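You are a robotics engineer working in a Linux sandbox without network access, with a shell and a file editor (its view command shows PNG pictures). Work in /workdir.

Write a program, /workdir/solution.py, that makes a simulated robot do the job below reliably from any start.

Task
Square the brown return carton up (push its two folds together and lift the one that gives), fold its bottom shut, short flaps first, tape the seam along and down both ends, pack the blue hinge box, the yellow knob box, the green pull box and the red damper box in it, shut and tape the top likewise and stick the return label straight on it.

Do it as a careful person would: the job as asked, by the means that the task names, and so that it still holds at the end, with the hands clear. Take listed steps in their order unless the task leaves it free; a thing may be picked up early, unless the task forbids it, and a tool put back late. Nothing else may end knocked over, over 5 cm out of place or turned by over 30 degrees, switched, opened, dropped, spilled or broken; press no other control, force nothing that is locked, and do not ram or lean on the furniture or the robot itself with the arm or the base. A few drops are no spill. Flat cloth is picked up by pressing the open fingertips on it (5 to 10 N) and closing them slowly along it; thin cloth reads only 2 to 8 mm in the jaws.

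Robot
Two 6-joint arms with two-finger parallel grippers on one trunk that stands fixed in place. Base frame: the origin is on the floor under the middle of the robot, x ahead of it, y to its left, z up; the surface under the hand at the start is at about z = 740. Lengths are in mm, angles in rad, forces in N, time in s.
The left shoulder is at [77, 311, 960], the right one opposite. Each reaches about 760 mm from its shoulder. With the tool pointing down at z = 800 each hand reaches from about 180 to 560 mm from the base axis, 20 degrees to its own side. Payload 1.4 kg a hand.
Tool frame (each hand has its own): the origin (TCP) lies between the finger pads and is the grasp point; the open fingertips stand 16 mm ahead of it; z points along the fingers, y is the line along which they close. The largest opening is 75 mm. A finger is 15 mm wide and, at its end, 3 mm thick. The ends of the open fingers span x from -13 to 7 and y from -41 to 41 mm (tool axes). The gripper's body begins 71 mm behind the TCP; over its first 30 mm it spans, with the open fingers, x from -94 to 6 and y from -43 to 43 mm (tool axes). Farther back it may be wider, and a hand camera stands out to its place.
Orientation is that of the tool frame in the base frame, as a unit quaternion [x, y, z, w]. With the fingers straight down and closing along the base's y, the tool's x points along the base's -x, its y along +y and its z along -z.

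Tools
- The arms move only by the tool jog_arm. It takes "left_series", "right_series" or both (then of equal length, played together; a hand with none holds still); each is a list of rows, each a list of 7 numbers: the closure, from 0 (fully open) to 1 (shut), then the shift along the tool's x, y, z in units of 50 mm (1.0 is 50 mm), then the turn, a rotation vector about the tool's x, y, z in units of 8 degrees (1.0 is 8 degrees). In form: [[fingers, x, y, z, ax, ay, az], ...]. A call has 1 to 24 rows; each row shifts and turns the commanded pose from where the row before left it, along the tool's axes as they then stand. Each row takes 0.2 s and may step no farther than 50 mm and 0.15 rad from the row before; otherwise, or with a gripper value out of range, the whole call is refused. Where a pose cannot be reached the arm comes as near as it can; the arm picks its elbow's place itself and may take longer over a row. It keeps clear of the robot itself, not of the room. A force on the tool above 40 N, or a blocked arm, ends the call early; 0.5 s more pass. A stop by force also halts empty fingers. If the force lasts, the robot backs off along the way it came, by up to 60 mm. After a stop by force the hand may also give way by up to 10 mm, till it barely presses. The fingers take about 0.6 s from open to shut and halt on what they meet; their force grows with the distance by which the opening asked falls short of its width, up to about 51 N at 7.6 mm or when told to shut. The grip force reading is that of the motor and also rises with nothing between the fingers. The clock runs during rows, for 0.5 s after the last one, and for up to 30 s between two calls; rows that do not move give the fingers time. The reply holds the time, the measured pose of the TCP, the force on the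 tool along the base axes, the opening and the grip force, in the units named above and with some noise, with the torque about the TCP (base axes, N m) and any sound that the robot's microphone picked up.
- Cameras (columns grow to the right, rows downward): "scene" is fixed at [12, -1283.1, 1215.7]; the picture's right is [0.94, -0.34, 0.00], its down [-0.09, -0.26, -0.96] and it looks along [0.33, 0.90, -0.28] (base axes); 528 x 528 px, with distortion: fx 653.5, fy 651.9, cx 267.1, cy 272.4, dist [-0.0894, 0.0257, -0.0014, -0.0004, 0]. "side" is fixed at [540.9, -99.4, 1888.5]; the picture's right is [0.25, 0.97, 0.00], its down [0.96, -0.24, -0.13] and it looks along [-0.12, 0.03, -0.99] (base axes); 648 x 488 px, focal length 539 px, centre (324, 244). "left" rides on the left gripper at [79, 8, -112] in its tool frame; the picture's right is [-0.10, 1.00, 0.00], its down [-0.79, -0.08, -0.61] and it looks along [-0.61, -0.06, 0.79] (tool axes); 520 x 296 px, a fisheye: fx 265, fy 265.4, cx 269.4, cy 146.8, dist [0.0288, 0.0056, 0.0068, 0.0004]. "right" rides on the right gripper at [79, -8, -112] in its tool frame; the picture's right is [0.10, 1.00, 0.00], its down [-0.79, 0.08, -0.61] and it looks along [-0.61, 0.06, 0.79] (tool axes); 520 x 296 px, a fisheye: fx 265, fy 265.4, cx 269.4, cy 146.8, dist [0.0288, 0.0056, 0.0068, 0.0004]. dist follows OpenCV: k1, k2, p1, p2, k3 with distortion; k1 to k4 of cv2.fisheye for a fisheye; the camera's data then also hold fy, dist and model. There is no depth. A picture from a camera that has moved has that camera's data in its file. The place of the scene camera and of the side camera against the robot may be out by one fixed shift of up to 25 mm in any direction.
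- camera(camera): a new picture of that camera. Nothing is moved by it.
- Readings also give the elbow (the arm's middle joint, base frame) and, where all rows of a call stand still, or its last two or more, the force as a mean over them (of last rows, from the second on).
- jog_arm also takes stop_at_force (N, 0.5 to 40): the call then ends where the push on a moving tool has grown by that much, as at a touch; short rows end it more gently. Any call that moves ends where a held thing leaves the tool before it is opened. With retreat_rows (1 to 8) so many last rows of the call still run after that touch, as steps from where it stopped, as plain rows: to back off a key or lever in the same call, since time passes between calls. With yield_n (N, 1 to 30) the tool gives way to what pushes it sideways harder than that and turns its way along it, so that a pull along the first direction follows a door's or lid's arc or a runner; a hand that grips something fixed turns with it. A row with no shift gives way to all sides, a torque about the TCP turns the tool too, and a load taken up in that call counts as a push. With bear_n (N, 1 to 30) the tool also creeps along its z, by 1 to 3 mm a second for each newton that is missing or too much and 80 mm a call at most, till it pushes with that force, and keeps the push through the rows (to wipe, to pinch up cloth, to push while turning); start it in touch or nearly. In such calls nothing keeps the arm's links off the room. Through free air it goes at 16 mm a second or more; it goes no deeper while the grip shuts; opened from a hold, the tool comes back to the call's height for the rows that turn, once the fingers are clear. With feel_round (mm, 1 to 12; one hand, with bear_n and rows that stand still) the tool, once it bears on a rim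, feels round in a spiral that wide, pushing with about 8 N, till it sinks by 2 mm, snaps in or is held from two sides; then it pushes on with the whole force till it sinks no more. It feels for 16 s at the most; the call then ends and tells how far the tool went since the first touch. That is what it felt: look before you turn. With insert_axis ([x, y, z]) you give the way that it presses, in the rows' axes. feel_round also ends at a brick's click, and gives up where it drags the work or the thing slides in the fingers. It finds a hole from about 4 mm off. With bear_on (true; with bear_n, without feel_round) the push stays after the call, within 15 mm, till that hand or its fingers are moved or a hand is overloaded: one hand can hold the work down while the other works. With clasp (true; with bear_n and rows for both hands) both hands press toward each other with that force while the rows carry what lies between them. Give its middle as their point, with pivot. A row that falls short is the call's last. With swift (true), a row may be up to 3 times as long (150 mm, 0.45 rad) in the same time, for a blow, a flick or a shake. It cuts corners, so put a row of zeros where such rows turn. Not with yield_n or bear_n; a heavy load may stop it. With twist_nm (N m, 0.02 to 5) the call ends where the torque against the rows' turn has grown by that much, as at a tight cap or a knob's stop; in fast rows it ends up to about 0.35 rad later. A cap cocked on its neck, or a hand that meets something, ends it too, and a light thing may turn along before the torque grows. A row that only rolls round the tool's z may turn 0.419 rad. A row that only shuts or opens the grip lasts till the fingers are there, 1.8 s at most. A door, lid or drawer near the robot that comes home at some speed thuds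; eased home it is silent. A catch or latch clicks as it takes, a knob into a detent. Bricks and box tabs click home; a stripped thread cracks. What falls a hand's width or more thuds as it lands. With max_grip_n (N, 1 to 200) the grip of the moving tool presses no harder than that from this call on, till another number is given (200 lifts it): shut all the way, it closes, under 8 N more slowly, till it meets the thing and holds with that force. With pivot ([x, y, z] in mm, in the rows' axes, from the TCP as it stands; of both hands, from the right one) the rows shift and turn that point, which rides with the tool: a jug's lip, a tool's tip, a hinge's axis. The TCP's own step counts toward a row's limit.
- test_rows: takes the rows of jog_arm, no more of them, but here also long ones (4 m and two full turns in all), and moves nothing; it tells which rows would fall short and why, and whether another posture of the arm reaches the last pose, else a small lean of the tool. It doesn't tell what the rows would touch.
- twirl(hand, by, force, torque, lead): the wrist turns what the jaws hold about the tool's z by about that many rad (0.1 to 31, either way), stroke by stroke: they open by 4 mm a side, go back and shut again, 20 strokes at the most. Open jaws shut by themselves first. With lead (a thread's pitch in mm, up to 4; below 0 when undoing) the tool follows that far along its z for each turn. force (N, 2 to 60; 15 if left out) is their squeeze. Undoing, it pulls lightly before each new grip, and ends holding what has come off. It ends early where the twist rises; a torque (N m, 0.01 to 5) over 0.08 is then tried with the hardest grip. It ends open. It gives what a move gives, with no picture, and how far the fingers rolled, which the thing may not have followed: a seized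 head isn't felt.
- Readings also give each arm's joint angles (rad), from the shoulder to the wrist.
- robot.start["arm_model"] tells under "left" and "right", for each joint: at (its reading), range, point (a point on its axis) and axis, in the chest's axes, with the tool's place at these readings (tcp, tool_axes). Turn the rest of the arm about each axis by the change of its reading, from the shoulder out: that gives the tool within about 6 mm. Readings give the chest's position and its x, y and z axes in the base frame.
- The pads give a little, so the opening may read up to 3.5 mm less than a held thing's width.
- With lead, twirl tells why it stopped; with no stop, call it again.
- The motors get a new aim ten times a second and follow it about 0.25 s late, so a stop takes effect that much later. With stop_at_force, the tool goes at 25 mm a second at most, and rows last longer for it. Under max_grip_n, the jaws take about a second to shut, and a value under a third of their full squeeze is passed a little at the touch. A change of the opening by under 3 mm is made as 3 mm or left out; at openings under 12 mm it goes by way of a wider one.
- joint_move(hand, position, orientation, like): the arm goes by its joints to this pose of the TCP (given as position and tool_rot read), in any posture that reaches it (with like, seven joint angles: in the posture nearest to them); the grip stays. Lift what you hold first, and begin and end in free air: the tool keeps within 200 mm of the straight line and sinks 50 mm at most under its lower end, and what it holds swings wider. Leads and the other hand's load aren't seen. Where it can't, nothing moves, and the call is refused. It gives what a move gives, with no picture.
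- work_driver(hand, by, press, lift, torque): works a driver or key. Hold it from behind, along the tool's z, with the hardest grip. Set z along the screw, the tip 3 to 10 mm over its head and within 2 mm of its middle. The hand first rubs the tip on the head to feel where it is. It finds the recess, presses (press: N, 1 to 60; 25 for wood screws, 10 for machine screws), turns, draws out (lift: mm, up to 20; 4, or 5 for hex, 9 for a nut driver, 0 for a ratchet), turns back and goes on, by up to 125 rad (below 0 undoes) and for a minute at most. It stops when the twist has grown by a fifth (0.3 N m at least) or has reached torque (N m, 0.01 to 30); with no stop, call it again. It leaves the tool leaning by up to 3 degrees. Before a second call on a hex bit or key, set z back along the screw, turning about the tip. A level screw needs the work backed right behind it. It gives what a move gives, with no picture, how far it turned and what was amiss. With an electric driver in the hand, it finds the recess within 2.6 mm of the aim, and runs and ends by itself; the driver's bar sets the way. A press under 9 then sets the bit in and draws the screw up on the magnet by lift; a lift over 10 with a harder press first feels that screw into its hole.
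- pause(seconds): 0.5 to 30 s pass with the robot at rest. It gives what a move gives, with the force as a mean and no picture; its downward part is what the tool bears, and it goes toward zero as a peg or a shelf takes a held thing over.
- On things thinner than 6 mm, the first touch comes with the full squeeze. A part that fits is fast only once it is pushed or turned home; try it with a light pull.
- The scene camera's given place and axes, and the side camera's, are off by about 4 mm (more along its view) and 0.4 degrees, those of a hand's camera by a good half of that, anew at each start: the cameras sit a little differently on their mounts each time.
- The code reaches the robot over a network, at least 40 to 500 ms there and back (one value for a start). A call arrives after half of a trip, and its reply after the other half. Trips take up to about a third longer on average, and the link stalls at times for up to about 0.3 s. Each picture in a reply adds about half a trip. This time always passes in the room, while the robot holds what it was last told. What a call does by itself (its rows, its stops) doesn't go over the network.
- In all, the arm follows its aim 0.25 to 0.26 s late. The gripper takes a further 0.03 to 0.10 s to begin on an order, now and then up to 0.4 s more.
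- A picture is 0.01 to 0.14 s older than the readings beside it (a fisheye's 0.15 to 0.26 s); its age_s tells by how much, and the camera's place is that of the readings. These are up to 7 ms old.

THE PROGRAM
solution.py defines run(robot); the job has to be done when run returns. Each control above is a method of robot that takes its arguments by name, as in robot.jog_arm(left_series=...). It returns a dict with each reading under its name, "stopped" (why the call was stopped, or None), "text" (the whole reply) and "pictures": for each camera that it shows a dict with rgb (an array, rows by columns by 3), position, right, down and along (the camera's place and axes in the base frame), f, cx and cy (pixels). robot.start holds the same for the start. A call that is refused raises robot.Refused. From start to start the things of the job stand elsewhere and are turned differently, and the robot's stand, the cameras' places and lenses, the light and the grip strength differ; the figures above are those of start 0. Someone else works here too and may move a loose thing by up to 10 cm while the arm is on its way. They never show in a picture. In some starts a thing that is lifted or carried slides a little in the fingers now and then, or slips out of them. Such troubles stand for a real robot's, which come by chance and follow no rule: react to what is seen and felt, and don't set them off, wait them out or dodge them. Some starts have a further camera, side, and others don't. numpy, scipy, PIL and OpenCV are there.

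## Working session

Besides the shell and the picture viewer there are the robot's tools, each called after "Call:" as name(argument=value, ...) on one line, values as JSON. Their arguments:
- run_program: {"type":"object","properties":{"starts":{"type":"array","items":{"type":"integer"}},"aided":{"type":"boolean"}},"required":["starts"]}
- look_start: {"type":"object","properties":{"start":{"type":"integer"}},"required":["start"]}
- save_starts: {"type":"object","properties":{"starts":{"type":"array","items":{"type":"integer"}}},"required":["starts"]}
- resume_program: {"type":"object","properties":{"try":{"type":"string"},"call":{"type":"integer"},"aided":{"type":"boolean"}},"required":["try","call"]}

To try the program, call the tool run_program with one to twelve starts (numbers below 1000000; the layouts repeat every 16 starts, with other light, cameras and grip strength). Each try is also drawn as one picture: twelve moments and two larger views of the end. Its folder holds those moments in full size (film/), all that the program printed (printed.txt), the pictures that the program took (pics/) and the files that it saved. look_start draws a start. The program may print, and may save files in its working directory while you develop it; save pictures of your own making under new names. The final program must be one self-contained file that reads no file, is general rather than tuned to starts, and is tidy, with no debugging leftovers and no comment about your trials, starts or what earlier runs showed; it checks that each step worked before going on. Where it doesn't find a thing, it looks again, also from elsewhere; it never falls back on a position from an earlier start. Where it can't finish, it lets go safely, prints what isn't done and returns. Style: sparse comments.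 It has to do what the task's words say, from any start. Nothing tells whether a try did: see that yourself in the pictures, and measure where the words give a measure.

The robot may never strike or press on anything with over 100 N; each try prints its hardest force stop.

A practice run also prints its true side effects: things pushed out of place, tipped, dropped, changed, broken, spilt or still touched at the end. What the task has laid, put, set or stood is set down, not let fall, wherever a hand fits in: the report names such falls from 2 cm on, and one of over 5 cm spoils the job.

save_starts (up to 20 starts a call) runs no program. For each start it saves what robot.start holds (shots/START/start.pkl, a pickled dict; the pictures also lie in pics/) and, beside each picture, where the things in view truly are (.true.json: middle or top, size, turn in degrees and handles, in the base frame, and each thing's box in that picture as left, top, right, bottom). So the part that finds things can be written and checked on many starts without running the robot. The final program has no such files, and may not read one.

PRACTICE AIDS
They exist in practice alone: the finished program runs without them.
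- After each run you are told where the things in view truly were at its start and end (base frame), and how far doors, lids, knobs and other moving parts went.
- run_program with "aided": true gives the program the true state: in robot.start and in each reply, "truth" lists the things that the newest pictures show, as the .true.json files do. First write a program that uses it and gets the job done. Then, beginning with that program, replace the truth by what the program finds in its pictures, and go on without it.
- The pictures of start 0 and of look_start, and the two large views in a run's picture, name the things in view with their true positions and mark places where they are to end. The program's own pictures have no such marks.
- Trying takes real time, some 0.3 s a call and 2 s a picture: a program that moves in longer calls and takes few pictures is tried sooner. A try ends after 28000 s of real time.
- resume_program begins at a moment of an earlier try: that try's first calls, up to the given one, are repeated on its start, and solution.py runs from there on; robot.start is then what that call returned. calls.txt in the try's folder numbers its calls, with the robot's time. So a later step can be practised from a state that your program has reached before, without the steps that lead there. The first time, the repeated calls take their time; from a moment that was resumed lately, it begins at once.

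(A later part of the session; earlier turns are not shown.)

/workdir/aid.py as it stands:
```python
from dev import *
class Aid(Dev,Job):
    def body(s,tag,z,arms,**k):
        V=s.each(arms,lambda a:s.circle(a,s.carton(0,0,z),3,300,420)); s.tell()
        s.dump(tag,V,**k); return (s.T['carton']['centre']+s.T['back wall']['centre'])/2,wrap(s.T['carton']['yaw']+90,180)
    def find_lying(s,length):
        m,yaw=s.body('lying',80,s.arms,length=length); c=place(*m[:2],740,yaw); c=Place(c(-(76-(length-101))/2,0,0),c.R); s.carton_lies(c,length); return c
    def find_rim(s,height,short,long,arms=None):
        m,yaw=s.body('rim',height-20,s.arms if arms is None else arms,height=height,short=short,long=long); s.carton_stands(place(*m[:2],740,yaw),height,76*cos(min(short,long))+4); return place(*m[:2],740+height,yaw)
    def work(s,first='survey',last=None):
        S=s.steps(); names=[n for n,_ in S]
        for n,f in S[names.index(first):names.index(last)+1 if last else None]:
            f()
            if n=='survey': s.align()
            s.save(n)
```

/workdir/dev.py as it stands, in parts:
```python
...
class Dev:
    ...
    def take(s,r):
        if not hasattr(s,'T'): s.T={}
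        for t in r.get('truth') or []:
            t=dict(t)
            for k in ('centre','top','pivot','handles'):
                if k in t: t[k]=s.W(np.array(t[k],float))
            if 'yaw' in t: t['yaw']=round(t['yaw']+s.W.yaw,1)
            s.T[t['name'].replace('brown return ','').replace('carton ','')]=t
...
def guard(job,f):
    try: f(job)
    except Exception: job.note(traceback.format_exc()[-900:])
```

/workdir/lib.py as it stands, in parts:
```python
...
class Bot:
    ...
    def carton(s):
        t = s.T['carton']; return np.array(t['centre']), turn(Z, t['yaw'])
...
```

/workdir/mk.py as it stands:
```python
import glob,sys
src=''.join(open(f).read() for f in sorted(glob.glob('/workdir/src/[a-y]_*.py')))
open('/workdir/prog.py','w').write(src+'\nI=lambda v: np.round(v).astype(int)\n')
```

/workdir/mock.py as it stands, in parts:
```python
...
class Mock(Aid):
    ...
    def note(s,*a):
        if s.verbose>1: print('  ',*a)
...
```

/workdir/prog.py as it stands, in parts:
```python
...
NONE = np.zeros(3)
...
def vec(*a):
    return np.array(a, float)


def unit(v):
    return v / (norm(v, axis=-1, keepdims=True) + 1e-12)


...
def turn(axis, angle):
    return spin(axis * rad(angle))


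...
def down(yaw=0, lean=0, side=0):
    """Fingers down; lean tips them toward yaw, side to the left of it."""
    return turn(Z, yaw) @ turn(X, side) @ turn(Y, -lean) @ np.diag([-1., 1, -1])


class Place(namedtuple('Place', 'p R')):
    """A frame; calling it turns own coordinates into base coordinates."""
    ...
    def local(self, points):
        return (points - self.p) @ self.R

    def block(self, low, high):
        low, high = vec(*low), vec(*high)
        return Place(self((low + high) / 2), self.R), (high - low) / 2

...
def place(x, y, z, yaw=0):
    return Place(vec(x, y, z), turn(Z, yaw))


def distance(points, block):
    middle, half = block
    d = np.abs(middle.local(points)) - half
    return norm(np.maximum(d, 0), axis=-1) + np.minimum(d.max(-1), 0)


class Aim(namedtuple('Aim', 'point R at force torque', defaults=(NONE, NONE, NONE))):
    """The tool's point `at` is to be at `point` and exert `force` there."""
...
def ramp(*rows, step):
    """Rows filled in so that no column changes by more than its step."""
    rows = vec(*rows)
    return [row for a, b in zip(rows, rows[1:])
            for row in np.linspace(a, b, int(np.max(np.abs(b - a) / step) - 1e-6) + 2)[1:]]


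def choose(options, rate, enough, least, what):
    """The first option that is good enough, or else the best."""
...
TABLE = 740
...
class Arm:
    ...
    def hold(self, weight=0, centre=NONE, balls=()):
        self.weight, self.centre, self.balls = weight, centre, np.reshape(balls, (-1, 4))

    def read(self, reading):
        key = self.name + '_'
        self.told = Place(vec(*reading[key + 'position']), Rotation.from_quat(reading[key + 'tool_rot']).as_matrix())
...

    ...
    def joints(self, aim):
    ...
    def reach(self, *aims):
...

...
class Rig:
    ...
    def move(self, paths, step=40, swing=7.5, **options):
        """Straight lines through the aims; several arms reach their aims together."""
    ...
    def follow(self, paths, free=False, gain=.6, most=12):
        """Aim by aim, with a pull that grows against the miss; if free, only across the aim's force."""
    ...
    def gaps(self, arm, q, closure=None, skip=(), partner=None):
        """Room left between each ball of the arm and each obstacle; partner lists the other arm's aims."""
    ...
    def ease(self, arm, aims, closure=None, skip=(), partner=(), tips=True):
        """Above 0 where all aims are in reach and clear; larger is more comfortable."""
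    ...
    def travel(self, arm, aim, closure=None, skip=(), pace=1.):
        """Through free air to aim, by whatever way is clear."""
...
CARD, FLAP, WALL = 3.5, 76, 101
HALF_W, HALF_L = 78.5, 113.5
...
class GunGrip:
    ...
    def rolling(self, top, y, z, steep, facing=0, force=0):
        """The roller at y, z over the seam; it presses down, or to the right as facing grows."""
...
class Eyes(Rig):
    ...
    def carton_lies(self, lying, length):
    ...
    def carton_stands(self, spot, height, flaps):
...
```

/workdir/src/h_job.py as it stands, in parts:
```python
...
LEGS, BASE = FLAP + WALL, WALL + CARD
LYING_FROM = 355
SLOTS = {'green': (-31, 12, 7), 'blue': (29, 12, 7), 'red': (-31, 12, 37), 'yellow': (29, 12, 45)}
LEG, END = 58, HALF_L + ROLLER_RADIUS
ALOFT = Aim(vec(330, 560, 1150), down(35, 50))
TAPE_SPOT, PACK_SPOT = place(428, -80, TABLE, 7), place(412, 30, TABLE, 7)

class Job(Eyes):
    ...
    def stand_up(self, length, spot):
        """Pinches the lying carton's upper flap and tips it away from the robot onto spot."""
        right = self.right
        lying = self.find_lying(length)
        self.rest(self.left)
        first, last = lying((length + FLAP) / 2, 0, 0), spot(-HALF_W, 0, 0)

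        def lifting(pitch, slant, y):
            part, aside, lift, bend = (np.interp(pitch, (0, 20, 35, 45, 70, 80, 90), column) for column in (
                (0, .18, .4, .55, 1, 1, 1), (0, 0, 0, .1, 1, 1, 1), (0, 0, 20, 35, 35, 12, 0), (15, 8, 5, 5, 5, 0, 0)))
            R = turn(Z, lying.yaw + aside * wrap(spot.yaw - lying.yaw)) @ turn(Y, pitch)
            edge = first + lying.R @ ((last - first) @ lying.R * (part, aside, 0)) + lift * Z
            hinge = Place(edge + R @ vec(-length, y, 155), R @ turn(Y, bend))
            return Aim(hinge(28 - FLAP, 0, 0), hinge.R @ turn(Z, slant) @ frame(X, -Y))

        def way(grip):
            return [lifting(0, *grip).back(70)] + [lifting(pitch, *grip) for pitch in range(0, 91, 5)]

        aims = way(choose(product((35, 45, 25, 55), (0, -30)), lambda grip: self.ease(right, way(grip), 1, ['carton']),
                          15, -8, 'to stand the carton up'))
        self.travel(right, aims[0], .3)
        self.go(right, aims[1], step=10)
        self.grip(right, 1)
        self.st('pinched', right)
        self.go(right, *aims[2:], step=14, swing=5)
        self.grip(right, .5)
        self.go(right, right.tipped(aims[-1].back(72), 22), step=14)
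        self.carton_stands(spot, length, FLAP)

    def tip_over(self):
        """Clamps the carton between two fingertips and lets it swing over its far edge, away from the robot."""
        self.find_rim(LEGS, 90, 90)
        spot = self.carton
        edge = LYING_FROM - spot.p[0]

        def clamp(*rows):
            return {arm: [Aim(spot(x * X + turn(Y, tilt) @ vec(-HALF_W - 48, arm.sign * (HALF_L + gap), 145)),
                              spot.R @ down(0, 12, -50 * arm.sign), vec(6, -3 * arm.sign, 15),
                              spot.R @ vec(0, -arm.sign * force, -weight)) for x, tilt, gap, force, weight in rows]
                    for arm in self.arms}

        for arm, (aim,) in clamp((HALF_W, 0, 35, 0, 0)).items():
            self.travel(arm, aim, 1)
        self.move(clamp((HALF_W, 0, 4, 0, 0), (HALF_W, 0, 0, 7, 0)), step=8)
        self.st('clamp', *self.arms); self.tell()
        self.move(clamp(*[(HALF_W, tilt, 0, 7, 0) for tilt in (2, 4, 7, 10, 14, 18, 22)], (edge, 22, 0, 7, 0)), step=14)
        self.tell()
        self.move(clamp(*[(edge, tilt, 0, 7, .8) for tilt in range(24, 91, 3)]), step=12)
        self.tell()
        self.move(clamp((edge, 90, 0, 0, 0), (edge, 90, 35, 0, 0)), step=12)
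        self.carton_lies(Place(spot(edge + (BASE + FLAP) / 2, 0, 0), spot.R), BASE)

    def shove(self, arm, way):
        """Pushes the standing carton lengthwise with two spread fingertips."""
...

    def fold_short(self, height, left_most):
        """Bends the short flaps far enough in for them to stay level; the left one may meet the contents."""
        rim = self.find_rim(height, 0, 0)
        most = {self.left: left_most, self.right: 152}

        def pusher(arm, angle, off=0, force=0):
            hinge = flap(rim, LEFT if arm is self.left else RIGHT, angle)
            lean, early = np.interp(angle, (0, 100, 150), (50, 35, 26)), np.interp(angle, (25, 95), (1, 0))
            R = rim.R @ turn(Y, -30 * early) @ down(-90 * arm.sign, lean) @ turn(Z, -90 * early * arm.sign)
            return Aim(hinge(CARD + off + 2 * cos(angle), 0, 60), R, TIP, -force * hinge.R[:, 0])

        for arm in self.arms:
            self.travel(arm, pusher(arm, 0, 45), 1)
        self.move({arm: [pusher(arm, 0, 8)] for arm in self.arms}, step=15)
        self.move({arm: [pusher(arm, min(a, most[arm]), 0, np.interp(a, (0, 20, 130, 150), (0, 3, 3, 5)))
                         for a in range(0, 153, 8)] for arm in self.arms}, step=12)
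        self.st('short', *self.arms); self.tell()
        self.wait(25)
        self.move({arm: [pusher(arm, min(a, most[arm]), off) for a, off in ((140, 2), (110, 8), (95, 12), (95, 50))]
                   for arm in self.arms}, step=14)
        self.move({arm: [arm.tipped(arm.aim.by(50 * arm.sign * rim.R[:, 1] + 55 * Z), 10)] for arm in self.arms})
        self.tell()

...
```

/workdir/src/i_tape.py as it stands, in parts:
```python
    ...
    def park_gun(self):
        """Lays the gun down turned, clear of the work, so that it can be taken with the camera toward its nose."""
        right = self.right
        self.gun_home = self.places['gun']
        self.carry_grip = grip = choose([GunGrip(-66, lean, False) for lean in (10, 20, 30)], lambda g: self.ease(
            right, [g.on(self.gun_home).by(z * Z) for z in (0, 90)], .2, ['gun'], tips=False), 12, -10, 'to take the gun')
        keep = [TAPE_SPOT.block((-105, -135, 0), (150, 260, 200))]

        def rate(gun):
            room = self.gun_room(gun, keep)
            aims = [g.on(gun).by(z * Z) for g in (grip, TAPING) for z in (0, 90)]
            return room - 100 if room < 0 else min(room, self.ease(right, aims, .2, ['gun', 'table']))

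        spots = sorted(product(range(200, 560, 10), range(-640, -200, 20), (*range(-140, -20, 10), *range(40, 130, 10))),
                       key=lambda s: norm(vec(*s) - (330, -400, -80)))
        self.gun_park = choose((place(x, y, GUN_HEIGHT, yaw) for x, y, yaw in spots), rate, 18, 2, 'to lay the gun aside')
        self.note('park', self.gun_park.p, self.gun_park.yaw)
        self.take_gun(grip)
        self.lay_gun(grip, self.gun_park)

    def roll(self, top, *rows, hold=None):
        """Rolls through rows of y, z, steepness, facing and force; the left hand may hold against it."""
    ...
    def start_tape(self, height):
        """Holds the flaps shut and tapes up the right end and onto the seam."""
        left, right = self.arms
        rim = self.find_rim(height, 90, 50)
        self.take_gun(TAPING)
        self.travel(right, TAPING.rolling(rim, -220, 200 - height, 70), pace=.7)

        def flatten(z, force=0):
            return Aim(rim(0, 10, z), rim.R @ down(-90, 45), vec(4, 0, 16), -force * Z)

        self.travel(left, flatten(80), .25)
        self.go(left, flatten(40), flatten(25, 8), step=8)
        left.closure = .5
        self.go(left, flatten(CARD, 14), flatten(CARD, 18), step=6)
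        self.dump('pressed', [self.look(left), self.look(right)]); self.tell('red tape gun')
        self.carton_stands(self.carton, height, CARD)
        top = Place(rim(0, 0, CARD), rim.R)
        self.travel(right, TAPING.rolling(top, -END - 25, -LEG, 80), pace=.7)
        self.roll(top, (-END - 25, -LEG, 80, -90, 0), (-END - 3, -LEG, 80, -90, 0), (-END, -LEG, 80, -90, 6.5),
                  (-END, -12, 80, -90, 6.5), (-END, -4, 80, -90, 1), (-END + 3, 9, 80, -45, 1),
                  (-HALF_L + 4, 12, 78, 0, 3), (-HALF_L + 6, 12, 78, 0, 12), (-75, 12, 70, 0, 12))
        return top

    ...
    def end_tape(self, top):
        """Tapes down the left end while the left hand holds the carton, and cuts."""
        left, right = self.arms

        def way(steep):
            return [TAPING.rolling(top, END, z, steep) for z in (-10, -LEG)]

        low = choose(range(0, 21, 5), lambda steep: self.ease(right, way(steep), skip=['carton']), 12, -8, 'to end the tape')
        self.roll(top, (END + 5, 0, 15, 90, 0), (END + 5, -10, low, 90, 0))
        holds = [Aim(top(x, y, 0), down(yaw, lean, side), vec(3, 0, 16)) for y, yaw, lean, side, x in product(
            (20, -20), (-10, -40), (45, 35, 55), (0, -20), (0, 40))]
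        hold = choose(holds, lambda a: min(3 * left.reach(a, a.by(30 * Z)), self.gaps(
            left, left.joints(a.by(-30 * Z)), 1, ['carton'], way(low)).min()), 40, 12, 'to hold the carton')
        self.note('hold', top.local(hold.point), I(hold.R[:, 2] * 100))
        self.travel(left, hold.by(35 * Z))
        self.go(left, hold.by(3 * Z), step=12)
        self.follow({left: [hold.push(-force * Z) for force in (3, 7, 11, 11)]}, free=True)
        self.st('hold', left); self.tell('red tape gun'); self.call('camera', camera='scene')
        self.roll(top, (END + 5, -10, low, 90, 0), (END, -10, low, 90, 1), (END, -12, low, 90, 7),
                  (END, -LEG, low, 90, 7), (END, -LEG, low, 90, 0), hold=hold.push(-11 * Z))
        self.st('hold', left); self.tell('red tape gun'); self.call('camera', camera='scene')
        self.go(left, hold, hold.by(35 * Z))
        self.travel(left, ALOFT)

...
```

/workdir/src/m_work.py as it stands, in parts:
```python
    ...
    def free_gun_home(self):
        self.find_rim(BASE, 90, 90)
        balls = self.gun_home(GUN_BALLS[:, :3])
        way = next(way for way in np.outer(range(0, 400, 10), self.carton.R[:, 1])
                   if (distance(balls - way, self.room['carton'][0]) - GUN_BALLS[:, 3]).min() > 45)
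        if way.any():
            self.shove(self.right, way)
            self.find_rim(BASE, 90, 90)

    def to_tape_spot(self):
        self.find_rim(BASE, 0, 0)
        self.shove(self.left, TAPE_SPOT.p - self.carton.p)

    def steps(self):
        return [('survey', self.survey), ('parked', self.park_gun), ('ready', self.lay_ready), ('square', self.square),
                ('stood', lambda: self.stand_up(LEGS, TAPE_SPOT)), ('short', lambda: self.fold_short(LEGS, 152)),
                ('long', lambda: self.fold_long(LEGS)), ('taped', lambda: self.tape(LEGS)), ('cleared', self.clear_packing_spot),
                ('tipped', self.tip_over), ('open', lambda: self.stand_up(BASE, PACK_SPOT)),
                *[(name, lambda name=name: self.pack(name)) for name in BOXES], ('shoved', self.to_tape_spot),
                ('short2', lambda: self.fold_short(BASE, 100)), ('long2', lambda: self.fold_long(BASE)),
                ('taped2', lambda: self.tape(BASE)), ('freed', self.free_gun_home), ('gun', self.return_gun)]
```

```bash
cd /workdir; sed -i 's/LYING_FROM = 355/LYING_FROM = 385/' src/h_job.py; python3 mk.py; ./mm parked gun 0 1 2 3 4 5 6 7 9; cat > solution.py <<'E'
import sys; sys.path.insert(0,'/workdir')
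from aid import *
def main(b): b.take(b.robot.start); b.work()
def run(robot): guard(Aid(robot),main)
E
```

```text
layout 0
 find_rim:47 travel right starts in carton -4 ball 11
layout 1
 find_rim:47 travel right starts in carton -5 ball 11
 tip_over:1195 r/reach -9 [-6 80 14 84 39 -6]
 find_rim:47 travel right starts in carton -4 ball 11
layout 2
 find_rim:47 travel right starts in carton -5 ball 11
 tip_over:1195 r/reach -1 [-7 76 22 80 39 -7]
 find_rim:47 travel right starts in carton -4 ball 11
layout 3
 find_rim:47 travel right starts in carton -4 ball 11
layout 4
 find_rim:47 travel right starts in carton -4 ball 11
 fold_long:1274 l/reach -1 [-38 32 153 -84 101 76]
 start_tape:1367 travel right ends in feeder -13 ball 41
 start_tape:1367 r/feeder -13 41
 start_tape:1368 r/feeder -5 41
layout 5
 find_rim:47 travel right starts in carton -4 ball 11
layout 6
 find_rim:47 travel right starts in carton -4 ball 11
layout 7
 find_rim:47 travel right starts in carton -5 ball 11
 tip_over:1195 r/reach -9 [-6 79 14 84 39 -6]
 find_rim:47 travel right starts in carton -4 ball 11
 fold_long:1274 l/reach -4 [-39 32 154 -85 100 75]
layout 9
 drag:1070 l/other -1 5 r/other -1 7
 find_rim:47 travel right starts in carton -4 ball 11
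 fold_long:1274 l/reach -1 [-38 34 153 -85 102 76]
 start_tape:1367 travel right ends in feeder -14 ball 41
 start_tape:1367 r/feeder -14 41
 start_tape:1368 r/feeder -7 41
 start_tape:1368 r/feeder -1 41
```

```bash
cd /workdir; cat > t9.py <<'E'
from mock import *
for lay in (9,1):
  m=Mock(lay); left,right=m.arms; right.hold(*TAPING.load)
  for n in LOOKS: m.room.pop(n)
  for H in (BASE,LEGS):
    print('lay',lay,'H',H)
    for x,yaw in product((405,428,450),(0,7,14)):
      o=[]
      for y in (-100,-80,-55,-30):
        top=place(x,y,TABLE+H+CARD,yaw)
        way=lambda steep:[TAPING.rolling(top, END, z, steep) for z in (-10, -LEG)]
        try: low = choose(range(0, 26, 5), lambda steep: m.ease(right, way(steep), skip=['carton']), 10, -8, '')
        except Trouble: o.append('   --      '); continue
        holds = [Aim(top(x_, y_, 0), down(yw, lean, side), vec(3, 0, 16)) for y_, yw, lean, side, x_ in product((20, -20), (-10, -40), (45, 35, 55), (0, -20), (0, 40))]
        g=max(min(3 * left.reach(a, a.by(30 * Z)), m.gaps(left, left.joints(a.by(-30 * Z)), 1, ['carton'], way(low)).min()) for a in holds)
        r=right.reach(*[TAPING.rolling(top,*row) for row in ((-END,-LEG,80),(-HALF_L,12,78),(-75,12,70),(20,12,55),(HALF_L,12,30),(END+90,30,55))])
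        o.append('a%2d g%2d r%2d'%(low,g,r))
      print(x,'%2d'%yaw,' | '.join(o))
E
python3 t9.py
```

```text
lay 9 H 104.5
405  0 a 5 g64 r 8 | a15 g60 r10 | a25 g54 r 4 |    --      
405  7 a25 g26 r10 | a25 g24 r11 | a25 g23 r12 | a25 g27 r12
405 14 a25 g17 r12 | a25 g12 r12 | a25 g 4 r12 | a25 g-1 r13
428  0 a10 g63 r12 | a15 g74 r12 | a25 g68 r-8 |    --      
428  7 a20 g38 r12 | a20 g40 r12 | a20 g43 r13 | a25 g43 r 7
428 14 a25 g26 r13 | a25 g21 r13 | a25 g15 r13 | a25 g13 r14
450  0 a10 g70 r12 | a20 g69 r13 |    --       |    --      
450  7 a 0 g64 r13 | a 5 g66 r13 | a15 g63 r14 | a25 g57 r-8
450 14 a25 g27 r14 | a25 g31 r14 | a25 g30 r14 | a25 g29 r15
lay 9 H 177
405  0 a 0 g63 r12 | a 5 g65 r 9 | a25 g43 r-8 |    --      
405  7 a 5 g29 r16 | a 5 g29 r15 | a 5 g35 r15 | a15 g32 r-8
405 14 a 5 g16 r20 | a 5 g11 r19 | a 5 g 7 r19 | a 5 g 8 r18
428  0 a 0 g75 r14 | a10 g65 r-8 | a25 g53 r-8 |    --      
428  7 a 0 g47 r18 | a 0 g52 r18 | a 5 g49 r11 | a20 g44 r-8
428 14 a 5 g20 r23 | a 5 g20 r22 | a 5 g20 r21 | a 5 g21 r20
450  0 a 5 g68 r11 | a15 g63 r-8 |    --       |    --      
450  7 a 0 g60 r21 | a 0 g60 r20 | a10 g56 r-1 | a25 g48 r-8
450 14 a 5 g34 r25 | a 5 g32 r24 | a 5 g32 r23 | a 5 g36 r16
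lay 1 H 104.5
405  0 a 5 g70 r10 | a15 g60 r11 | a25 g53 r-8 |    --      
405  7 a25 g25 r11 | a25 g22 r13 | a25 g22 r15 | a25 g25 r10
405 14 a25 g17 r14 | a25 g11 r15 | a25 g 3 r16 | a25 g-2 r16
428  0 a10 g70 r14 | a20 g67 r15 |    --       |    --      
428  7 a20 g39 r16 | a20 g41 r16 | a20 g43 r16 | a25 g42 r-3
428 14 a25 g26 r16 | a25 g21 r17 | a25 g14 r17 | a25 g12 r17
450  0 a15 g60 r16 | a20 g72 r 7 |    --       |    --      
450  7 a 0 g64 r17 | a 5 g65 r17 | a15 g61 r17 | a25 g56 r-8
450 14 a25 g31 r17 | a25 g34 r18 | a25 g30 r18 | a25 g28 r19
lay 1 H 177
405  0 a 0 g62 r13 | a10 g60 r-2 | a25 g48 r-8 |    --      
405  7 a 5 g28 r17 | a 5 g29 r17 | a 5 g36 r13 | a20 g30 r-8
405 14 a 5 g15 r21 | a 5 g 9 r21 | a 5 g 5 r20 | a 5 g 6 r19
428  0 a 0 g73 r14 | a15 g58 r-8 |    --       |    --      
428  7 a 0 g48 r20 | a 0 g50 r19 | a 5 g50 r 2 | a25 g37 r-8
428 14 a 5 g20 r24 | a 5 g20 r23 | a 5 g20 r22 | a 5 g20 r17
450  0 a 5 g68 r 1 | a20 g59 r-8 |    --       |    --      
450  7 a 0 g60 r22 | a 0 g60 r21 | a10 g56 r-8 | a25 g48 r-8
450 14 a 5 g33 r26 | a 5 g31 r26 | a 5 g31 r25 | a 5 g34 r10
```

```bash
cd /workdir; python3 - <<'E'
s=open('src/h_job.py').read()
i=s.index("    def tip_over("); j=s.index("    # flaps")
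s=s[:i]+'''    def clamp(self, middle, spot, gap, force, load=NONE):
        """Aims for a fingertip of each hand on the carton's two short walls."""
        return {arm: Aim(middle + spot.R[:, 1] * arm.sign * (HALF_L + gap), spot.R @ down(0, 12, -50 * arm.sign),
                         vec(6, -3 * arm.sign, 15), load - spot.R[:, 1] * arm.sign * force) for arm in self.arms}

    def carry(self, clamps, step):
        self.move({arm: [clamp[arm] for clamp in clamps] for arm in self.arms}, step=step)

    def close_in(self, middle, spot, force):
        for arm, aim in self.clamp(middle, spot, 35, 0).items():
            self.travel(arm, aim, 1)
        self.carry([self.clamp(middle, spot, 4, 0), self.clamp(middle, spot, 0, force)], 8)

    def tip_over(self):
        """Clamps the carton between two fingertips and lets it swing over its far edge, away from the robot."""
        self.find_rim(LEGS, 90, 90)
        spot = self.carton
        edge = LYING_FROM - spot.p[0]

        def middle(x, tilt):
            return spot(x * X + turn(Y, tilt) @ vec(-HALF_W - 48, 0, 145))

        self.close_in(middle(HALF_W, 0), spot, 7)
        self.st('clamp', *self.arms)
        self.carry([self.clamp(middle(HALF_W, tilt), spot, 0, 7) for tilt in (2, 4, 7, 10, 14, 18, 22)]
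                   + [self.clamp(middle(edge, 22), spot, 0, 7)], 14)
        self.carry([self.clamp(middle(edge, tilt), spot, 0, 7, -.8 * Z) for tilt in range(24, 91, 3)], 12)
        self.carry([self.clamp(middle(edge, 90), spot, gap, 0) for gap in (0, 35)], 12)
        self.carton_lies(Place(spot(edge + (BASE + FLAP) / 2, 0, 0), spot.R), BASE)

    def shift(self, goal, height):
        """Slides the standing carton between two fingertips."""
        start, z, drag = self.carton, (100 if height == LEGS else 82), (.3 if height == LEGS else 1.3)
        self.close_in(start(0, 0, z), start, 5)
        spots = [place(x, y, TABLE, yaw) for x, y, yaw in ramp(*[(*s.p[:2], s.yaw) for s in (start, goal)], step=(10, 10, 1.5))]
        self.carry([self.clamp(spot(0, 0, z), spot, 0, 5, drag * unit(goal.p - start.p)) for spot in spots], 12)
        self.follow({arm: [aim] * 4 for arm, aim in self.clamp(goal(0, 0, z), goal, 0, 5).items()}, free=True, most=3)
        self.st('shifted', *self.arms)
        self.carry([self.clamp(goal(0, 0, z), goal, gap, 0) for gap in (0, 35)], 12)
        self.carton_stands(goal, height, 2 * self.room['carton'][0][1][2] - height)

    def stand_at(self, goal, height, short, long, slack=1):
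        """Sees to it that the carton stands close to goal; gives its rim."""
        for _ in range(4):
            rim = self.find_rim(height, short, long)
            off = np.r_[goal.local(self.carton.p)[:2], self.carton.yaw - goal.yaw]
            self.note('off', off)
            if (np.abs(off) < slack * vec(12, 15, 2.5)).all():
                break
            self.shift(goal, height)
        else:
            rim = self.find_rim(height, short, long)
        return rim

'''+s[j:]
s=s.replace("TAPE_SPOT, PACK_SPOT = place(428, -80, TABLE, 7), place","TAPE_SPOTS = [place(445, y, TABLE, yaw) for y, yaw in ((-85, 5), (-75, 6), (-65, 7), (-55, 7.5))]\nPACK_SPOT = place")
s=s.replace("""    def fold_short(self, height, left_most):""","""    def fold_short(self, height, left_most):""").replace("rim = self.find_rim(height, 0, 0)\n        most","rim = self.find_rim(height, 0, 0) if height == LEGS else self.stand_at(self.tape_spot, height, 0, 0, 1.5)\n        most")
open('src/h_job.py','w').write(s)
s=open('src/i_tape.py').read()
s=s.replace("rim = self.find_rim(height, 90, 50)","rim = self.stand_at(self.tape_spot, height, 90, 50)")
s=s.replace("keep = [TAPE_SPOT.block((-105, -135, 0), (150, 260, 200))]","""self.tape_spot = choose(TAPE_SPOTS, lambda spot: distance(spot(0, -END - 20, 60), self.room['feeder'][0]), 45, 0, 'to tape')
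        keep = [self.tape_spot.block((-105, -135, 0), (150, 260, 200))]""")
s=s.replace("""TAPING.rolling(top, -END - 25, -LEG, 80), pace=.7)
        self.roll(top, (-END - 25, -LEG, 80, -90, 0), (-END - 3,""","""TAPING.rolling(top, -END - 25, -LEG + 30, 80), pace=.7)
        self.roll(top, (-END - 25, -LEG + 30, 80, -90, 0), (-END - 10, -LEG, 80, -90, 0), (-END - 3,""")
s=s.replace("range(0, 21, 5), lambda steep: self.ease(right, way(steep), skip=['carton']), 12,","range(0, 26, 5), lambda steep: self.ease(right, way(steep), skip=['carton']), 8,")
s=s.replace("way(low)).min()), 40, 12,","way(low)).min()), 50, 25,")
open('src/i_tape.py','w').write(s)
s=open('src/m_work.py').read()
i=s.index("    def to_tape_spot"); j=s.index("    def steps")
s=s[:i]+s[j:]
s=s.replace(" ('shoved', self.to_tape_spot),","").replace("TAPE_SPOT","self.tape_spot").replace("self.shove(self.right, way)","self.shift(Place(self.carton.p + way, self.carton.R), BASE)")
open('src/m_work.py','w').write(s)
E
python3 mk.py; ./mm parked gun 0 1 2 3 4 5 6 7 9
```

```text
layout 0
 find_rim:47 travel right starts in carton -4 ball 11
layout 1
 find_rim:47 travel right starts in carton -5 ball 11
 find_rim:47 travel right starts in carton -4 ball 11
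layout 2
 find_rim:47 travel right starts in carton -5 ball 11
 find_rim:47 travel right starts in carton -4 ball 11
layout 3
 find_rim:47 travel right starts in carton -5 ball 11
 find_rim:47 travel right starts in carton -4 ball 11
layout 4
 find_rim:47 travel right starts in carton -5 ball 11
 find_rim:47 travel right starts in carton -4 ball 11
layout 5
 find_rim:47 travel right starts in carton -4 ball 11
layout 6
 find_rim:47 travel right starts in carton -5 ball 11
 find_rim:47 travel right starts in carton -4 ball 11
layout 7
 find_rim:47 travel right starts in carton -5 ball 11
 find_rim:47 travel right starts in carton -4 ball 11
layout 9
 drag:1071 l/other -1 5 r/other -1 7
 find_rim:47 travel right starts in carton -5 ball 11
 find_rim:47 travel right starts in carton -4 ball 11
```

```bash
cd /workdir; sed -i 's/right.tipped(aims\[-1\].back(72), 22)/right.tipped(aims[-1].back(72).by(8 * Z), 22)/' src/h_job.py; python3 mk.py
```

```text
(no output)
```

Call:
run_program(starts=[24,25,26,27], aided=true)

```text
start 24: the program ran to its end; ended at 211 s after 132 calls; force stops 0; side effects: none; picture: runs/079_start24/film.png
truly, at the start (base frame, mm): brown return carton middle [334.0, 90.0, 742.0], turned -95.0 degrees; blue hinge box middle [233.0, 290.0, 759.0], turned 31.0 degrees; brown return carton inside top [289.0, 93.0, 818.0], turned -95.0 degrees; yellow knob box middle [366.0, 355.0, 759.0], turned 124.0 degrees; green pull box middle [541.0, 288.0, 755.0], turned 21.0 degrees; red damper box middle [639.0, 393.0, 754.0], turned -53.0 degrees; return label middle [466.0, -446.0, 815.0], turned -100.0 degrees; brown return carton back bottom flap middle [233.0, -52.0, 751.0], turned to 0.0 degrees (shut 90.0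, open 0.0); brown return carton back wall middle [321.0, -60.0, 751.0], turned to 178.0 degrees (shut 90.0, open 0.0); brown return carton back top flap middle [410.0, -67.0, 751.0], turned to 0.0 degrees (shut 90.0, open 0.0); brown return carton left bottom flap middle [252.0, 132.0, 748.0], turned to 0.0 degrees (shut 90.0, open 0.0); brown return carton front bottom flap middle [245.0, 97.0, 742.0], turned to 0.0 degrees (shut 90.0, open 0.0); brown return carton left wall middle [337.0, 125.0, 748.0], turned to 2.0 degrees (shut 90.0, open 0.0); brown return carton front top flap middle [422.0, 82.0, 742.0], turned to 0.0 degrees (shut 90.0, open 0.0); brown return carton left top flap middle [421.0, 117.0, 748.0], turned to 0.0 degrees (shut 90.0, open 0.0); red tape gun middle [411.0, -288.0, 769.0], turned -2.0 degrees
truly, at the end (base frame, mm): brown return carton middle [334.0, 90.0, 742.0], turned -95.0 degrees; blue hinge box middle [233.0, 290.0, 759.0], turned 31.0 degrees; brown return carton inside top [289.0, 93.0, 818.0], turned -95.0 degrees; yellow knob box middle [366.0, 355.0, 759.0], turned 124.0 degrees; green pull box middle [541.0, 288.0, 755.0], turned 21.0 degrees; red damper box middle [639.0, 393.0, 754.0], turned -53.0 degrees; return label middle [466.0, -446.0, 815.0], turned -100.0 degrees; red tape gun middle [399.0, -285.0, 769.0], turned 5.0 degrees; label feeder middle [492.0, -450.0, 777.0], turned -100.0 degrees; brown return carton right top flap middle [403.0, -102.0, 744.0], turned to -0.0 degrees (shut 90.0, open 0.0); brown return carton right wall middle [318.0, -95.0, 744.0], turned to 2.0 degrees (shut 90.0, open 0.0); brown return carton back top flap middle [410.0, -67.0, 751.0], turned to 0.0 degrees (shut 90.0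, open 0.0); brown return carton back wall middle [321.0, -60.0, 751.0], turned to 178.0 degrees (shut 90.0, open 0.0); brown return carton right bottom flap middle [234.0, -88.0, 744.0], turned to -0.0 degrees (shut 90.0, open 0.0); brown return carton back bottom flap middle [233.0, -52.0, 751.0], turned to 0.0 degrees (shut 90.0, open 0.0); brown return carton front top flap middle [422.0, 82.0, 742.0], turned to 0.0 degrees (shut 90.0, open 0.0)
truly, parts that move: brown return carton back bottom flap turns from 90 (shut) to 0 (open) degrees: 0 at the start, 0 to 0 on the way, 0 at the end; brown return carton back wall turns from 90 (shut) to 0 (open) degrees: 178 at the start, 178 to 178 on the way, 178 at the end; brown return carton back top flap turns from 90 (shut) to 0 (open) degrees: 0 at the start, 0 to 0 on the way, 0 at the end; brown return carton left bottom flap turns from 90 (shut) to 0 (open) degrees: 0 at the start, 0 to 0 on the way, 0 at the end; brown return carton front bottom flap turns from 90 (shut) to 0 (open) degrees: 0 at the start, 0 to 0 on the way, 0 at the end; brown return carton left wall turns from 90 (shut) to 0 (open) degrees: 2 at the start, 2 to 2 on the way, 2 at the end; brown return carton front top flap turns from 90 (shut) to 0 (open) degrees: 0 at the start, 0 to 0 on the way, 0 at the end; brown return carton left top flap turns from 90 (shut) to 0 (open) degrees: 0 at the start, 0 to 0 on the way, 0 at the end

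start 25: the program ran to its end; ended at 270 s after 162 calls; force stops 0; side effects: none; picture: runs/079_start25/film.png
truly, at the start (base frame, mm): brown return carton middle [465.0, 133.0, 742.0], turned -2.0 degrees; blue hinge box middle [600.0, 519.0, 759.0], turned -106.0 degrees; brown return carton inside top [464.0, 88.0, 818.0], turned -2.0 degrees; yellow knob box middle [451.0, 505.0, 759.0], turned 176.0 degrees; green pull box middle [532.0, 364.0, 755.0], turned -153.0 degrees; red damper box middle [316.0, 469.0, 754.0], turned -67.0 degrees; return label middle [445.0, -322.0, 815.0], turned -108.0 degrees; brown return carton left bottom flap middle [428.0, 49.0, 748.0], turned to 0.0 degrees (shut 90.0, open 0.0); brown return carton left top flap middle [433.0, 219.0, 748.0], turned to 0.0 degrees (shut 90.0, open 0.0); brown return carton left wall middle [430.0, 134.0, 748.0], turned to 2.0 degrees (shut 90.0, open 0.0); brown return carton front bottom flap middle [463.0, 44.0, 742.0], turned to 0.0 degrees (shut 90.0, open 0.0); brown return carton front top flap middle [468.0, 222.0, 742.0], turned to 0.0 degrees (shut 90.0, open 0.0); red tape gun middle [539.0, -117.0, 769.0], turned 12.0 degrees; brown return carton back top flap middle [618.0, 217.0, 751.0], turned to 0.0 degrees (shut 90.0, open 0.0); brown return carton back bottom flap middle [612.0, 39.0, 751.0], turned to 0.0 degrees (shut 90.0, open 0.0); brown return carton right top flap middle [653.0, 212.0, 744.0], turned to -0.0 degrees (shut 90.0, open 0.0)
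truly, at the end (base frame, mm): brown return carton middle [428.0, 158.0, 742.0], turned -45.0 degrees; blue hinge box middle [600.0, 519.0, 759.0], turned -106.0 degrees; brown return carton inside top [396.0, 127.0, 818.0], turned -45.0 degrees; yellow knob box middle [451.0, 505.0, 759.0], turned 176.0 degrees; green pull box middle [532.0, 364.0, 755.0], turned -153.0 degrees; red damper box middle [316.0, 469.0, 754.0], turned -67.0 degrees; return label middle [445.0, -322.0, 815.0], turned -108.0 degrees; brown return carton left wall middle [403.0, 183.0, 748.0], turned to 2.0 degrees (shut 90.0, open 0.0); brown return carton back wall middle [534.0, 53.0, 751.0], turned to 178.0 degrees (shut 90.0, open 0.0); brown return carton left bottom flap middle [343.0, 123.0, 748.0], turned to 0.0 degrees (shut 90.0, open 0.0); brown return carton back bottom flap middle [471.0, -10.0, 751.0], turned to 0.0 degrees (shut 90.0, open 0.0); brown return carton left top flap middle [463.0, 243.0, 748.0], turned to 0.0 degrees (shut 90.0, open 0.0); brown return carton front bottom flap middle [365.0, 95.0, 742.0], turned to 0.0 degrees (shut 90.0, open 0.0); brown return carton back top flap middle [597.0, 116.0, 751.0], turned to -0.2 degrees (shut 90.0, open 0.0); brown return carton front top flap middle [490.0, 221.0, 742.0], turned to 0.0 degrees (shut 90.0, open 0.0); carton leaflet middle [828.0, 103.0, 873.0], turned -92.0 degrees
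truly, parts that move: brown return carton left bottom flap turns from 90 (shut) to 0 (open) degrees: 0 at the start, 0 to 0 on the way, 0 at the end; brown return carton left top flap turns from 90 (shut) to 0 (open) degrees: 0 at the start, 0 to 0 on the way, 0 at the end; brown return carton left wall turns from 90 (shut) to 0 (open) degrees: 2 at the start, 2 to 2 on the way, 2 at the end; brown return carton front bottom flap turns from 90 (shut) to 0 (open) degrees: 0 at the start, 0 to 0 on the way, 0 at the end; brown return carton front top flap turns from 90 (shut) to 0 (open) degrees: 0 at the start, 0 to 0 on the way, 0 at the end; brown return carton back top flap turns from 90 (shut) to 0 (open) degrees: 0 at the start, -0.2 to 0 on the way, -0.2 at the end; brown return carton back bottom flap turns from 90 (shut) to 0 (open) degrees: 0 at the start, 0 to 0 on the way, 0 at the end; brown return carton right top flap turns from 90 (shut) to 0 (open) degrees: -0 at the start, -0 to -0 on the way, 0 at the end

start 26: the program ran to its end; ended at 264 s after 168 calls; force stops 0; side effects: none; picture: runs/079_start26/film.png
truly, at the start (base frame, mm): brown return carton middle [416.0, 11.0, 742.0], turned -95.0 degrees; blue hinge box middle [383.0, 306.0, 759.0], turned 113.0 degrees; brown return carton inside top [371.0, 15.0, 818.0], turned -95.0 degrees; yellow knob box middle [424.0, 434.0, 759.0], turned 30.0 degrees; green pull box middle [517.0, 305.0, 755.0], turned 124.0 degrees; red damper box middle [265.0, 289.0, 754.0], turned 118.0 degrees; return label middle [461.0, -487.0, 815.0], turned -78.0 degrees; label feeder middle [486.0, -481.0, 777.0], turned -78.0 degrees; red tape gun middle [470.0, -325.0,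 769.0], turned 0.0 degrees; brown return carton right bottom flap middle [314.0, -165.0, 744.0], turned to -0.0 degrees (shut 90.0, open 0.0); brown return carton right wall middle [399.0, -173.0, 744.0], turned to 2.0 degrees (shut 90.0, open 0.0); brown return carton back bottom flap middle [314.0, -130.0, 751.0], turned to 0.0 degrees (shut 90.0, open 0.0); brown return carton back wall middle [402.0, -138.0, 751.0], turned to 178.0 degrees (shut 90.0, open 0.0); brown return carton back top flap middle [491.0, -146.0, 751.0], turned to 0.0 degrees (shut 90.0, open 0.0)
truly, at the end (base frame, mm): brown return carton middle [416.0, 11.0, 742.0], turned -95.0 degrees; blue hinge box middle [383.0, 306.0, 759.0], turned 113.0 degrees; brown return carton inside top [371.0, 15.0, 818.0], turned -95.0 degrees; yellow knob box middle [424.0, 434.0, 759.0], turned 30.0 degrees; green pull box middle [517.0, 305.0, 755.0], turned 124.0 degrees; red damper box middle [265.0, 289.0, 754.0], turned 118.0 degrees; return label middle [461.0, -487.0, 815.0], turned -78.0 degrees; red tape gun middle [294.0, -422.0, 769.0], turned -80.0 degrees; label feeder middle [486.0, -481.0, 777.0], turned -78.0 degrees; brown return carton right bottom flap middle [314.0, -165.0, 744.0], turned to -0.0 degrees (shut 90.0, open 0.0); brown return carton right wall middle [399.0, -173.0, 744.0], turned to 2.0 degrees (shut 90.0, open 0.0); brown return carton back bottom flap middle [314.0, -130.0, 751.0], turned to 0.0 degrees (shut 90.0, open 0.0); brown return carton back wall middle [402.0, -138.0, 751.0], turned to 178.0 degrees (shut 90.0, open 0.0); brown return carton left bottom flap middle [334.0, 54.0, 748.0], turned to 0.0 degrees (shut 90.0, open 0.0); brown return carton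 right top flap middle [483.0, -181.0, 744.0], turned to -0.0 degrees (shut 90.0, open 0.0); brown return carton left wall middle [419.0, 46.0, 748.0], turned to 2.0 degrees (shut 90.0, open 0.0)
truly, parts that move: brown return carton right bottom flap turns from 90 (shut) to 0 (open) degrees: -0 at the start, -0 to -0 on the way, -0 at the end; brown return carton right wall turns from 90 (shut) to 0 (open) degrees: 2 at the start, 2 to 2 on the way, 2 at the end; brown return carton back bottom flap turns from 90 (shut) to 0 (open) degrees: 0 at the start, 0 to 0 on the way, 0 at the end; brown return carton back wall turns from 90 (shut) to 0 (open) degrees: 178 at the start, 178 to 178 on the way, 178 at the end; brown return carton back top flap turns from 90 (shut) to 0 (open) degrees: 0 at the start, 0 to 0 on the way, 0 at the end; brown return carton left bottom flap turns from 90 (shut) to 0 (open) degrees: 0 at the start, 0 to 0 on the way, 0 at the end; brown return carton front bottom flap turns from 90 (shut) to 0 (open) degrees: 0 at the start, 0 to 0 on the way, 0 at the end; brown return carton left wall turns from 90 (shut) to 0 (open) degrees: 2 at the start, 2 to 2 on the way, 2 at the end

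start 27: the program ran to its end; ended at 653 s after 320 calls; force stops 0; side effects: none; picture: runs/079_start27/film.png
truly, at the start (base frame, mm): brown return carton middle [375.0, 206.0, 742.0], turned -87.0 degrees; blue hinge box middle [298.0, 419.0, 759.0], turned 133.0 degrees; brown return carton inside top [331.0, 203.0, 818.0], turned -87.0 degrees; yellow knob box middle [240.0, 539.0, 759.0], turned -160.0 degrees; green pull box middle [542.0, 427.0, 755.0], turned 2.0 degrees; red damper box middle [452.0, 587.0, 754.0], turned 148.0 degrees; return label middle [508.0, -347.0, 815.0], turned -61.0 degrees; brown return carton back bottom flap middle [295.0, 51.0, 751.0], turned to 0.0 degrees (shut 90.0, open 0.0); brown return carton right bottom flap middle [301.0, 16.0, 744.0], turned to -0.0 degrees (shut 90.0, open 0.0); brown return carton back wall middle [384.0, 56.0, 751.0], turned to 178.0 degrees (shut 90.0, open 0.0); brown return carton right wall middle [386.0, 21.0, 744.0], turned to 2.0 degrees (shut 90.0, open 0.0); brown return carton front bottom flap middle [287.0, 200.0, 742.0], turned to 0.0 degrees (shut 90.0, open 0.0); brown return carton left bottom flap middle [289.0, 236.0, 748.0], turned to 0.0 degrees (shut 90.0, open 0.0); brown return carton back top flap middle [473.0, 61.0, 751.0], turned to 0.0 degrees (shut 90.0, open 0.0); brown return carton left wall middle [373.0, 241.0, 748.0], turned to 2.0 degrees (shut 90.0, open 0.0); red tape gun middle [405.0, -160.0, 769.0], turned 7.0 degrees
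truly, at the end (base frame, mm): brown return carton middle [505.0, 242.0, 742.0], turned -88.0 degrees; blue hinge box middle [368.0, 468.0, 759.0], turned 30.0 degrees; brown return carton inside top [461.0, 240.0, 818.0], turned -88.0 degrees; yellow knob box middle [240.0, 539.0, 759.0], turned -160.0 degrees; green pull box middle [542.0, 427.0, 755.0], turned 2.0 degrees; red damper box middle [452.0, 587.0, 754.0], turned 148.0 degrees; return label middle [508.0, -347.0, 815.0], turned -61.0 degrees; brown return carton left bottom flap middle [417.0, 354.0, 819.0], turned to 0.0 degrees (shut 90.0, open 0.0); brown return carton right bottom flap middle [424.0, 132.0, 818.0], turned to 1.5 degrees (shut 90.0, open 0.0); brown return carton back bottom flap middle [416.0, 246.0, 894.0], turned to 1.4 degrees (shut 90.0, open 0.0); brown return carton left wall middle [502.0, 357.0, 819.0], turned to 92.6 degrees (shut 90.0, open 0.0); brown return carton right wall middle [509.0, 133.0, 819.0], turned to 92.6 degrees (shut 90.0, open 0.0); brown return carton back wall middle [505.0, 249.0, 895.0], turned to 87.4 degrees (shut 90.0, open 0.0); brown return carton front bottom flap middle [417.0, 239.0, 742.0], turned to 0.2 degrees (shut 90.0, open 0.0); brown return carton left top flap middle [587.0, 360.0, 819.0], turned to 0.0 degrees (shut 90.0, open 0.0); brown return carton right top flap middle [594.0, 136.0, 819.0], turned to -0.0 degrees (shut 90.0, open 0.0)
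truly, parts that move: brown return carton back bottom flap turns from 90 (shut) to 0 (open) degrees: 0 at the start, -0.9 to 3.1 on the way, 1.4 at the end; brown return carton right bottom flap turns from 90 (shut) to 0 (open) degrees: -0 at the start, -0 to 6.3 on the way, 1.5 at the end; brown return carton back wall turns from 90 (shut) to 0 (open) degrees: 178 at the start, 45 to 178 on the way, 87.4 at the end; brown return carton right wall turns from 90 (shut) to 0 (open) degrees: 2 at the start, 2 to 135 on the way, 92.6 at the end; brown return carton front bottom flap turns from 90 (shut) to 0 (open) degrees: 0 at the start, -1.2 to 0.2 on the way, 0.2 at the end; brown return carton left bottom flap turns from 90 (shut) to 0 (open) degrees: 0 at the start, 0 to 0 on the way, 0 at the end; brown return carton back top flap turns from 90 (shut) to 0 (open) degrees: 0 at the start, 0 to 0 on the way, 0 at the end; brown return carton left wall turns from 90 (shut) to 0 (open) degrees: 2 at the start, 2 to 135 on the way, 92.6 at the end
```

```bash
cd /workdir; W=200 ./la 079 '^\[|Trouble|Error|, in ' | grep -v 'File.*\(dev\|solution\|aid\).py' | sed 's/File "\/workdir\/prog.py", //'
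```

```text
== 079_start24
[113 153s] survey [7 0 0] 0.2 gun [-2 2 0] q79 carton [1 0 -1] q49 feeder [2 -3 0] q73 green [4 1 1] q64 blue [0 0 1] q75 red [-2 -2 -2] q59 yellow [-3 1 -4] q68
[114 184s] park [330. -400. 769.] -80.0
[126 200s] found gun [417 -287 -2] err [-2 0 0] q74
[129 205s] found gun hover [420 -289 -2] err [1 -2 0] q71
[131 209s] gun r [351 -302 762] miss [0 -1 0] [0 0 0] F [1 1 4] o 22
[132 211s] stopped in row 8 (right hand): the held thing left the tool; the commanded pose is now the measured one
[132 211s] 5, in guard
 line 1354, in park_gun
 line 1316, in take_gun
 line 387, in go
 line 384, in move
 line 373, in play
 raise Trouble(reply['stopped'])
prog.Trouble: stopped in row 8 (right hand): the held thing left the tool; the commanded pose is now the measured one
== 079_start25
[112 149s] survey [-19 9 0] -1.0 gun [15 7 3] q82 carton [-6 -13 -9] q59 feeder [23 1 1] q67 green [6 4 1] q70 blue [0 7 1] q77 red [0 0 2] q77 yellow [-1 2 2] q70
[113 180s] park [320. -380. 769.] -100.0
[125 196s] found gun [535 -113 13] err [17 5 2] q84
[128 200s] found gun hover [535 -114 13] err [17 3 2] q82
[132 205s] gun r [473 -145 760] miss [1 1 2] [0 0 0] F [-1 0 0] o 22
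[155 247s] found carton [458 136 -2] err [10 2 1] q63
[160 267s] drag [533 133 -2] [464 110 -44] 150 0 0
[160 267s] dragged l [568 -3 748] miss [4 8 1] [1 -1 1] F [3 0 6] o 0
[160 267s] dragged r [359 228 756] miss [-2 -13 -7] [-3 1 0] F [0 -2 4] o 0
[161 269s] right hand out of reach,: row 8 (row 8: the arm would meet the other arm; short by 8.0 mm and 0.0 rad)
[162 270s] ~^^^^^
 line 1076, in lay_ready
 line 935, in find
 line 882, in each
 line 839, in rest
 line 472, in travel
 line 460, in route
 raise Trouble(f'the {arm.name} arm finds no free way')
prog.Trouble: the right arm finds no free way
== 079_start26
[113 148s] survey [-10 -3 0] -0.5 gun [4 1 2] q83 carton [-15 -16 -10] q56 feeder [-13 61 5] q60 green [0 -1 0] q66 blue [-15 -15 -9] q85 red [-15 -17 -9] q78 yellow [0 1 0] q71
[114 179s] park [280. -420. 769.] -80.0
[126 194s] found gun [460 -331 1] err [3 1 1] q83
[129 198s] found gun hover [461 -333 1] err [4 -1 1] q59
[133 204s] gun r [396 -349 762] miss [-2 0 0] [0 0 0] F [-2 1 1] o 22
[155 246s] found carton [406 10 -95] err [0 5 0] q56
[168 264s] found blue [374 299 113] err [-1 -1 1] q94
[168 264s] blue [374 299 759] 113 (array([0, 0, -100]), True)
[168 264s] ); b.work()
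 line 1085, in lay_ready
 line 1572, in make_room
 line 1557, in get_ready
 line 1493, in bring_near
 line 165, in choose
 raise Trouble(f'no room or reach {what}')
prog.Trouble: no room or reach to set the blue box down
== 079_start27
[112 167s] survey [-1 -11 0] 1.5 gun [-19 2 -1] q79 carton [-23 -15 -11] q49 feeder [-18 -7 -3] q66 green [0 0 -1] q51 blue [-18 -10 -12] q76 red [0 0 -1] q63 yellow [-15 -11 -12] q61
[113 199s] park [330. -360. 769.] -80.0
[125 217s] found gun [390 -160 8] err [-18 1 -1] q73
[128 222s] found gun hover [392 -161 8] err [-16 0 -1] q74
[132 228s] gun r [327 -186 762] miss [1 1 0] [0 0 0] F [0 0 0] o 22
[154 273s] found carton [359 205 -87] err [-9 1 -1] q59
[167 298s] found blue [282 420 132] err [-4 4 -2] q81
[167 298s] blue [282 420 759] 132 (array([0, 0, -100]), True)
[170 302s] found blue hover [282 422 133] err [-4 6 -2] q97
[171 304s] over l [281 419 788] miss [0 0 0] [0 0 0] F [-1 0 1] o 75
[172 306s] down l [280 418 758] miss [2 1 0] [0 0 0] F [0 0 0] o 75
[173 308s] box l [281 419 757] miss [1 1 1] [0 0 0] F [1 0 1] o 54
[190 335s] found blue [354 469 30] err [-1 3 -2] q86
[190 335s] blue [354 469 759] 30 (array([0, 0, -100]), True)
[194 350s] drag [363 130 -87] [460 140 -87] -150 0 0
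[194 350s] dragged l [463 291 747] miss [-11 -1 2] [0 3 1] F [-4 0 4] o 0
[194 350s] dragged r [474 -9 753] miss [-6 -1 -4] [0 1 0] F [-6 -3 4] o 0
[209 381s] found carton [468 215 -88] err [-9 -1 -2] q54
[214 397s] drag [471 140 -88] [460 140 -87] -150 0 0
[214 397s] dragged l [449 287 747] miss [3 2 2] [0 -1 0] F [4 0 5] o 0
[214 397s] dragged r [468 -4 753] miss [0 -6 -4] [-1 0 0] F [5 1 6] o 0
[229 430s] found carton [460 212 -86] err [-8 -4 -2] q57
[234 447s] drag [465 137 -86] [460 140 -87] -150 0 0
[234 447s] dragged l [449 290 747] miss [3 0 2] [-1 0 0] F [2 -2 5] o 0
[234 447s] dragged r [467 -5 753] miss [1 -5 -4] [-1 0 0] F [0 -2 7] o 0
[249 479s] found carton [456 216 -86] err [-9 -1 -2] q48
[258 499s] pin free 4.077521736907329
[259 501s] ledge 2.9637630945309184
[266 520s] carton [468 221 742] yaw -84 tilt 1 | fb -1 lw 135 rb 4 rw 135
[291 586s] carton [468 221 742] yaw -84 tilt 0 | lw 92 rb 2 rw 92
[294 594s] pinched r [370 217 912] miss [2 -3 -5] [-1 0 0] F [0 -2 1] o 0
[320 652s] carton [498 244 742] yaw -86 tilt 0 | bb 1 lw 93 rb 2 rw 93
[320 652s] Traceback (most recent call last):
 line 1597, in <lambda>
 line 1244, in fold_short
 line 465, in travel
 raise Trouble(f'a place is out of the {arm.name} arm\'s reach')
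prog.Trouble: a place is out of the left arm's reach
```

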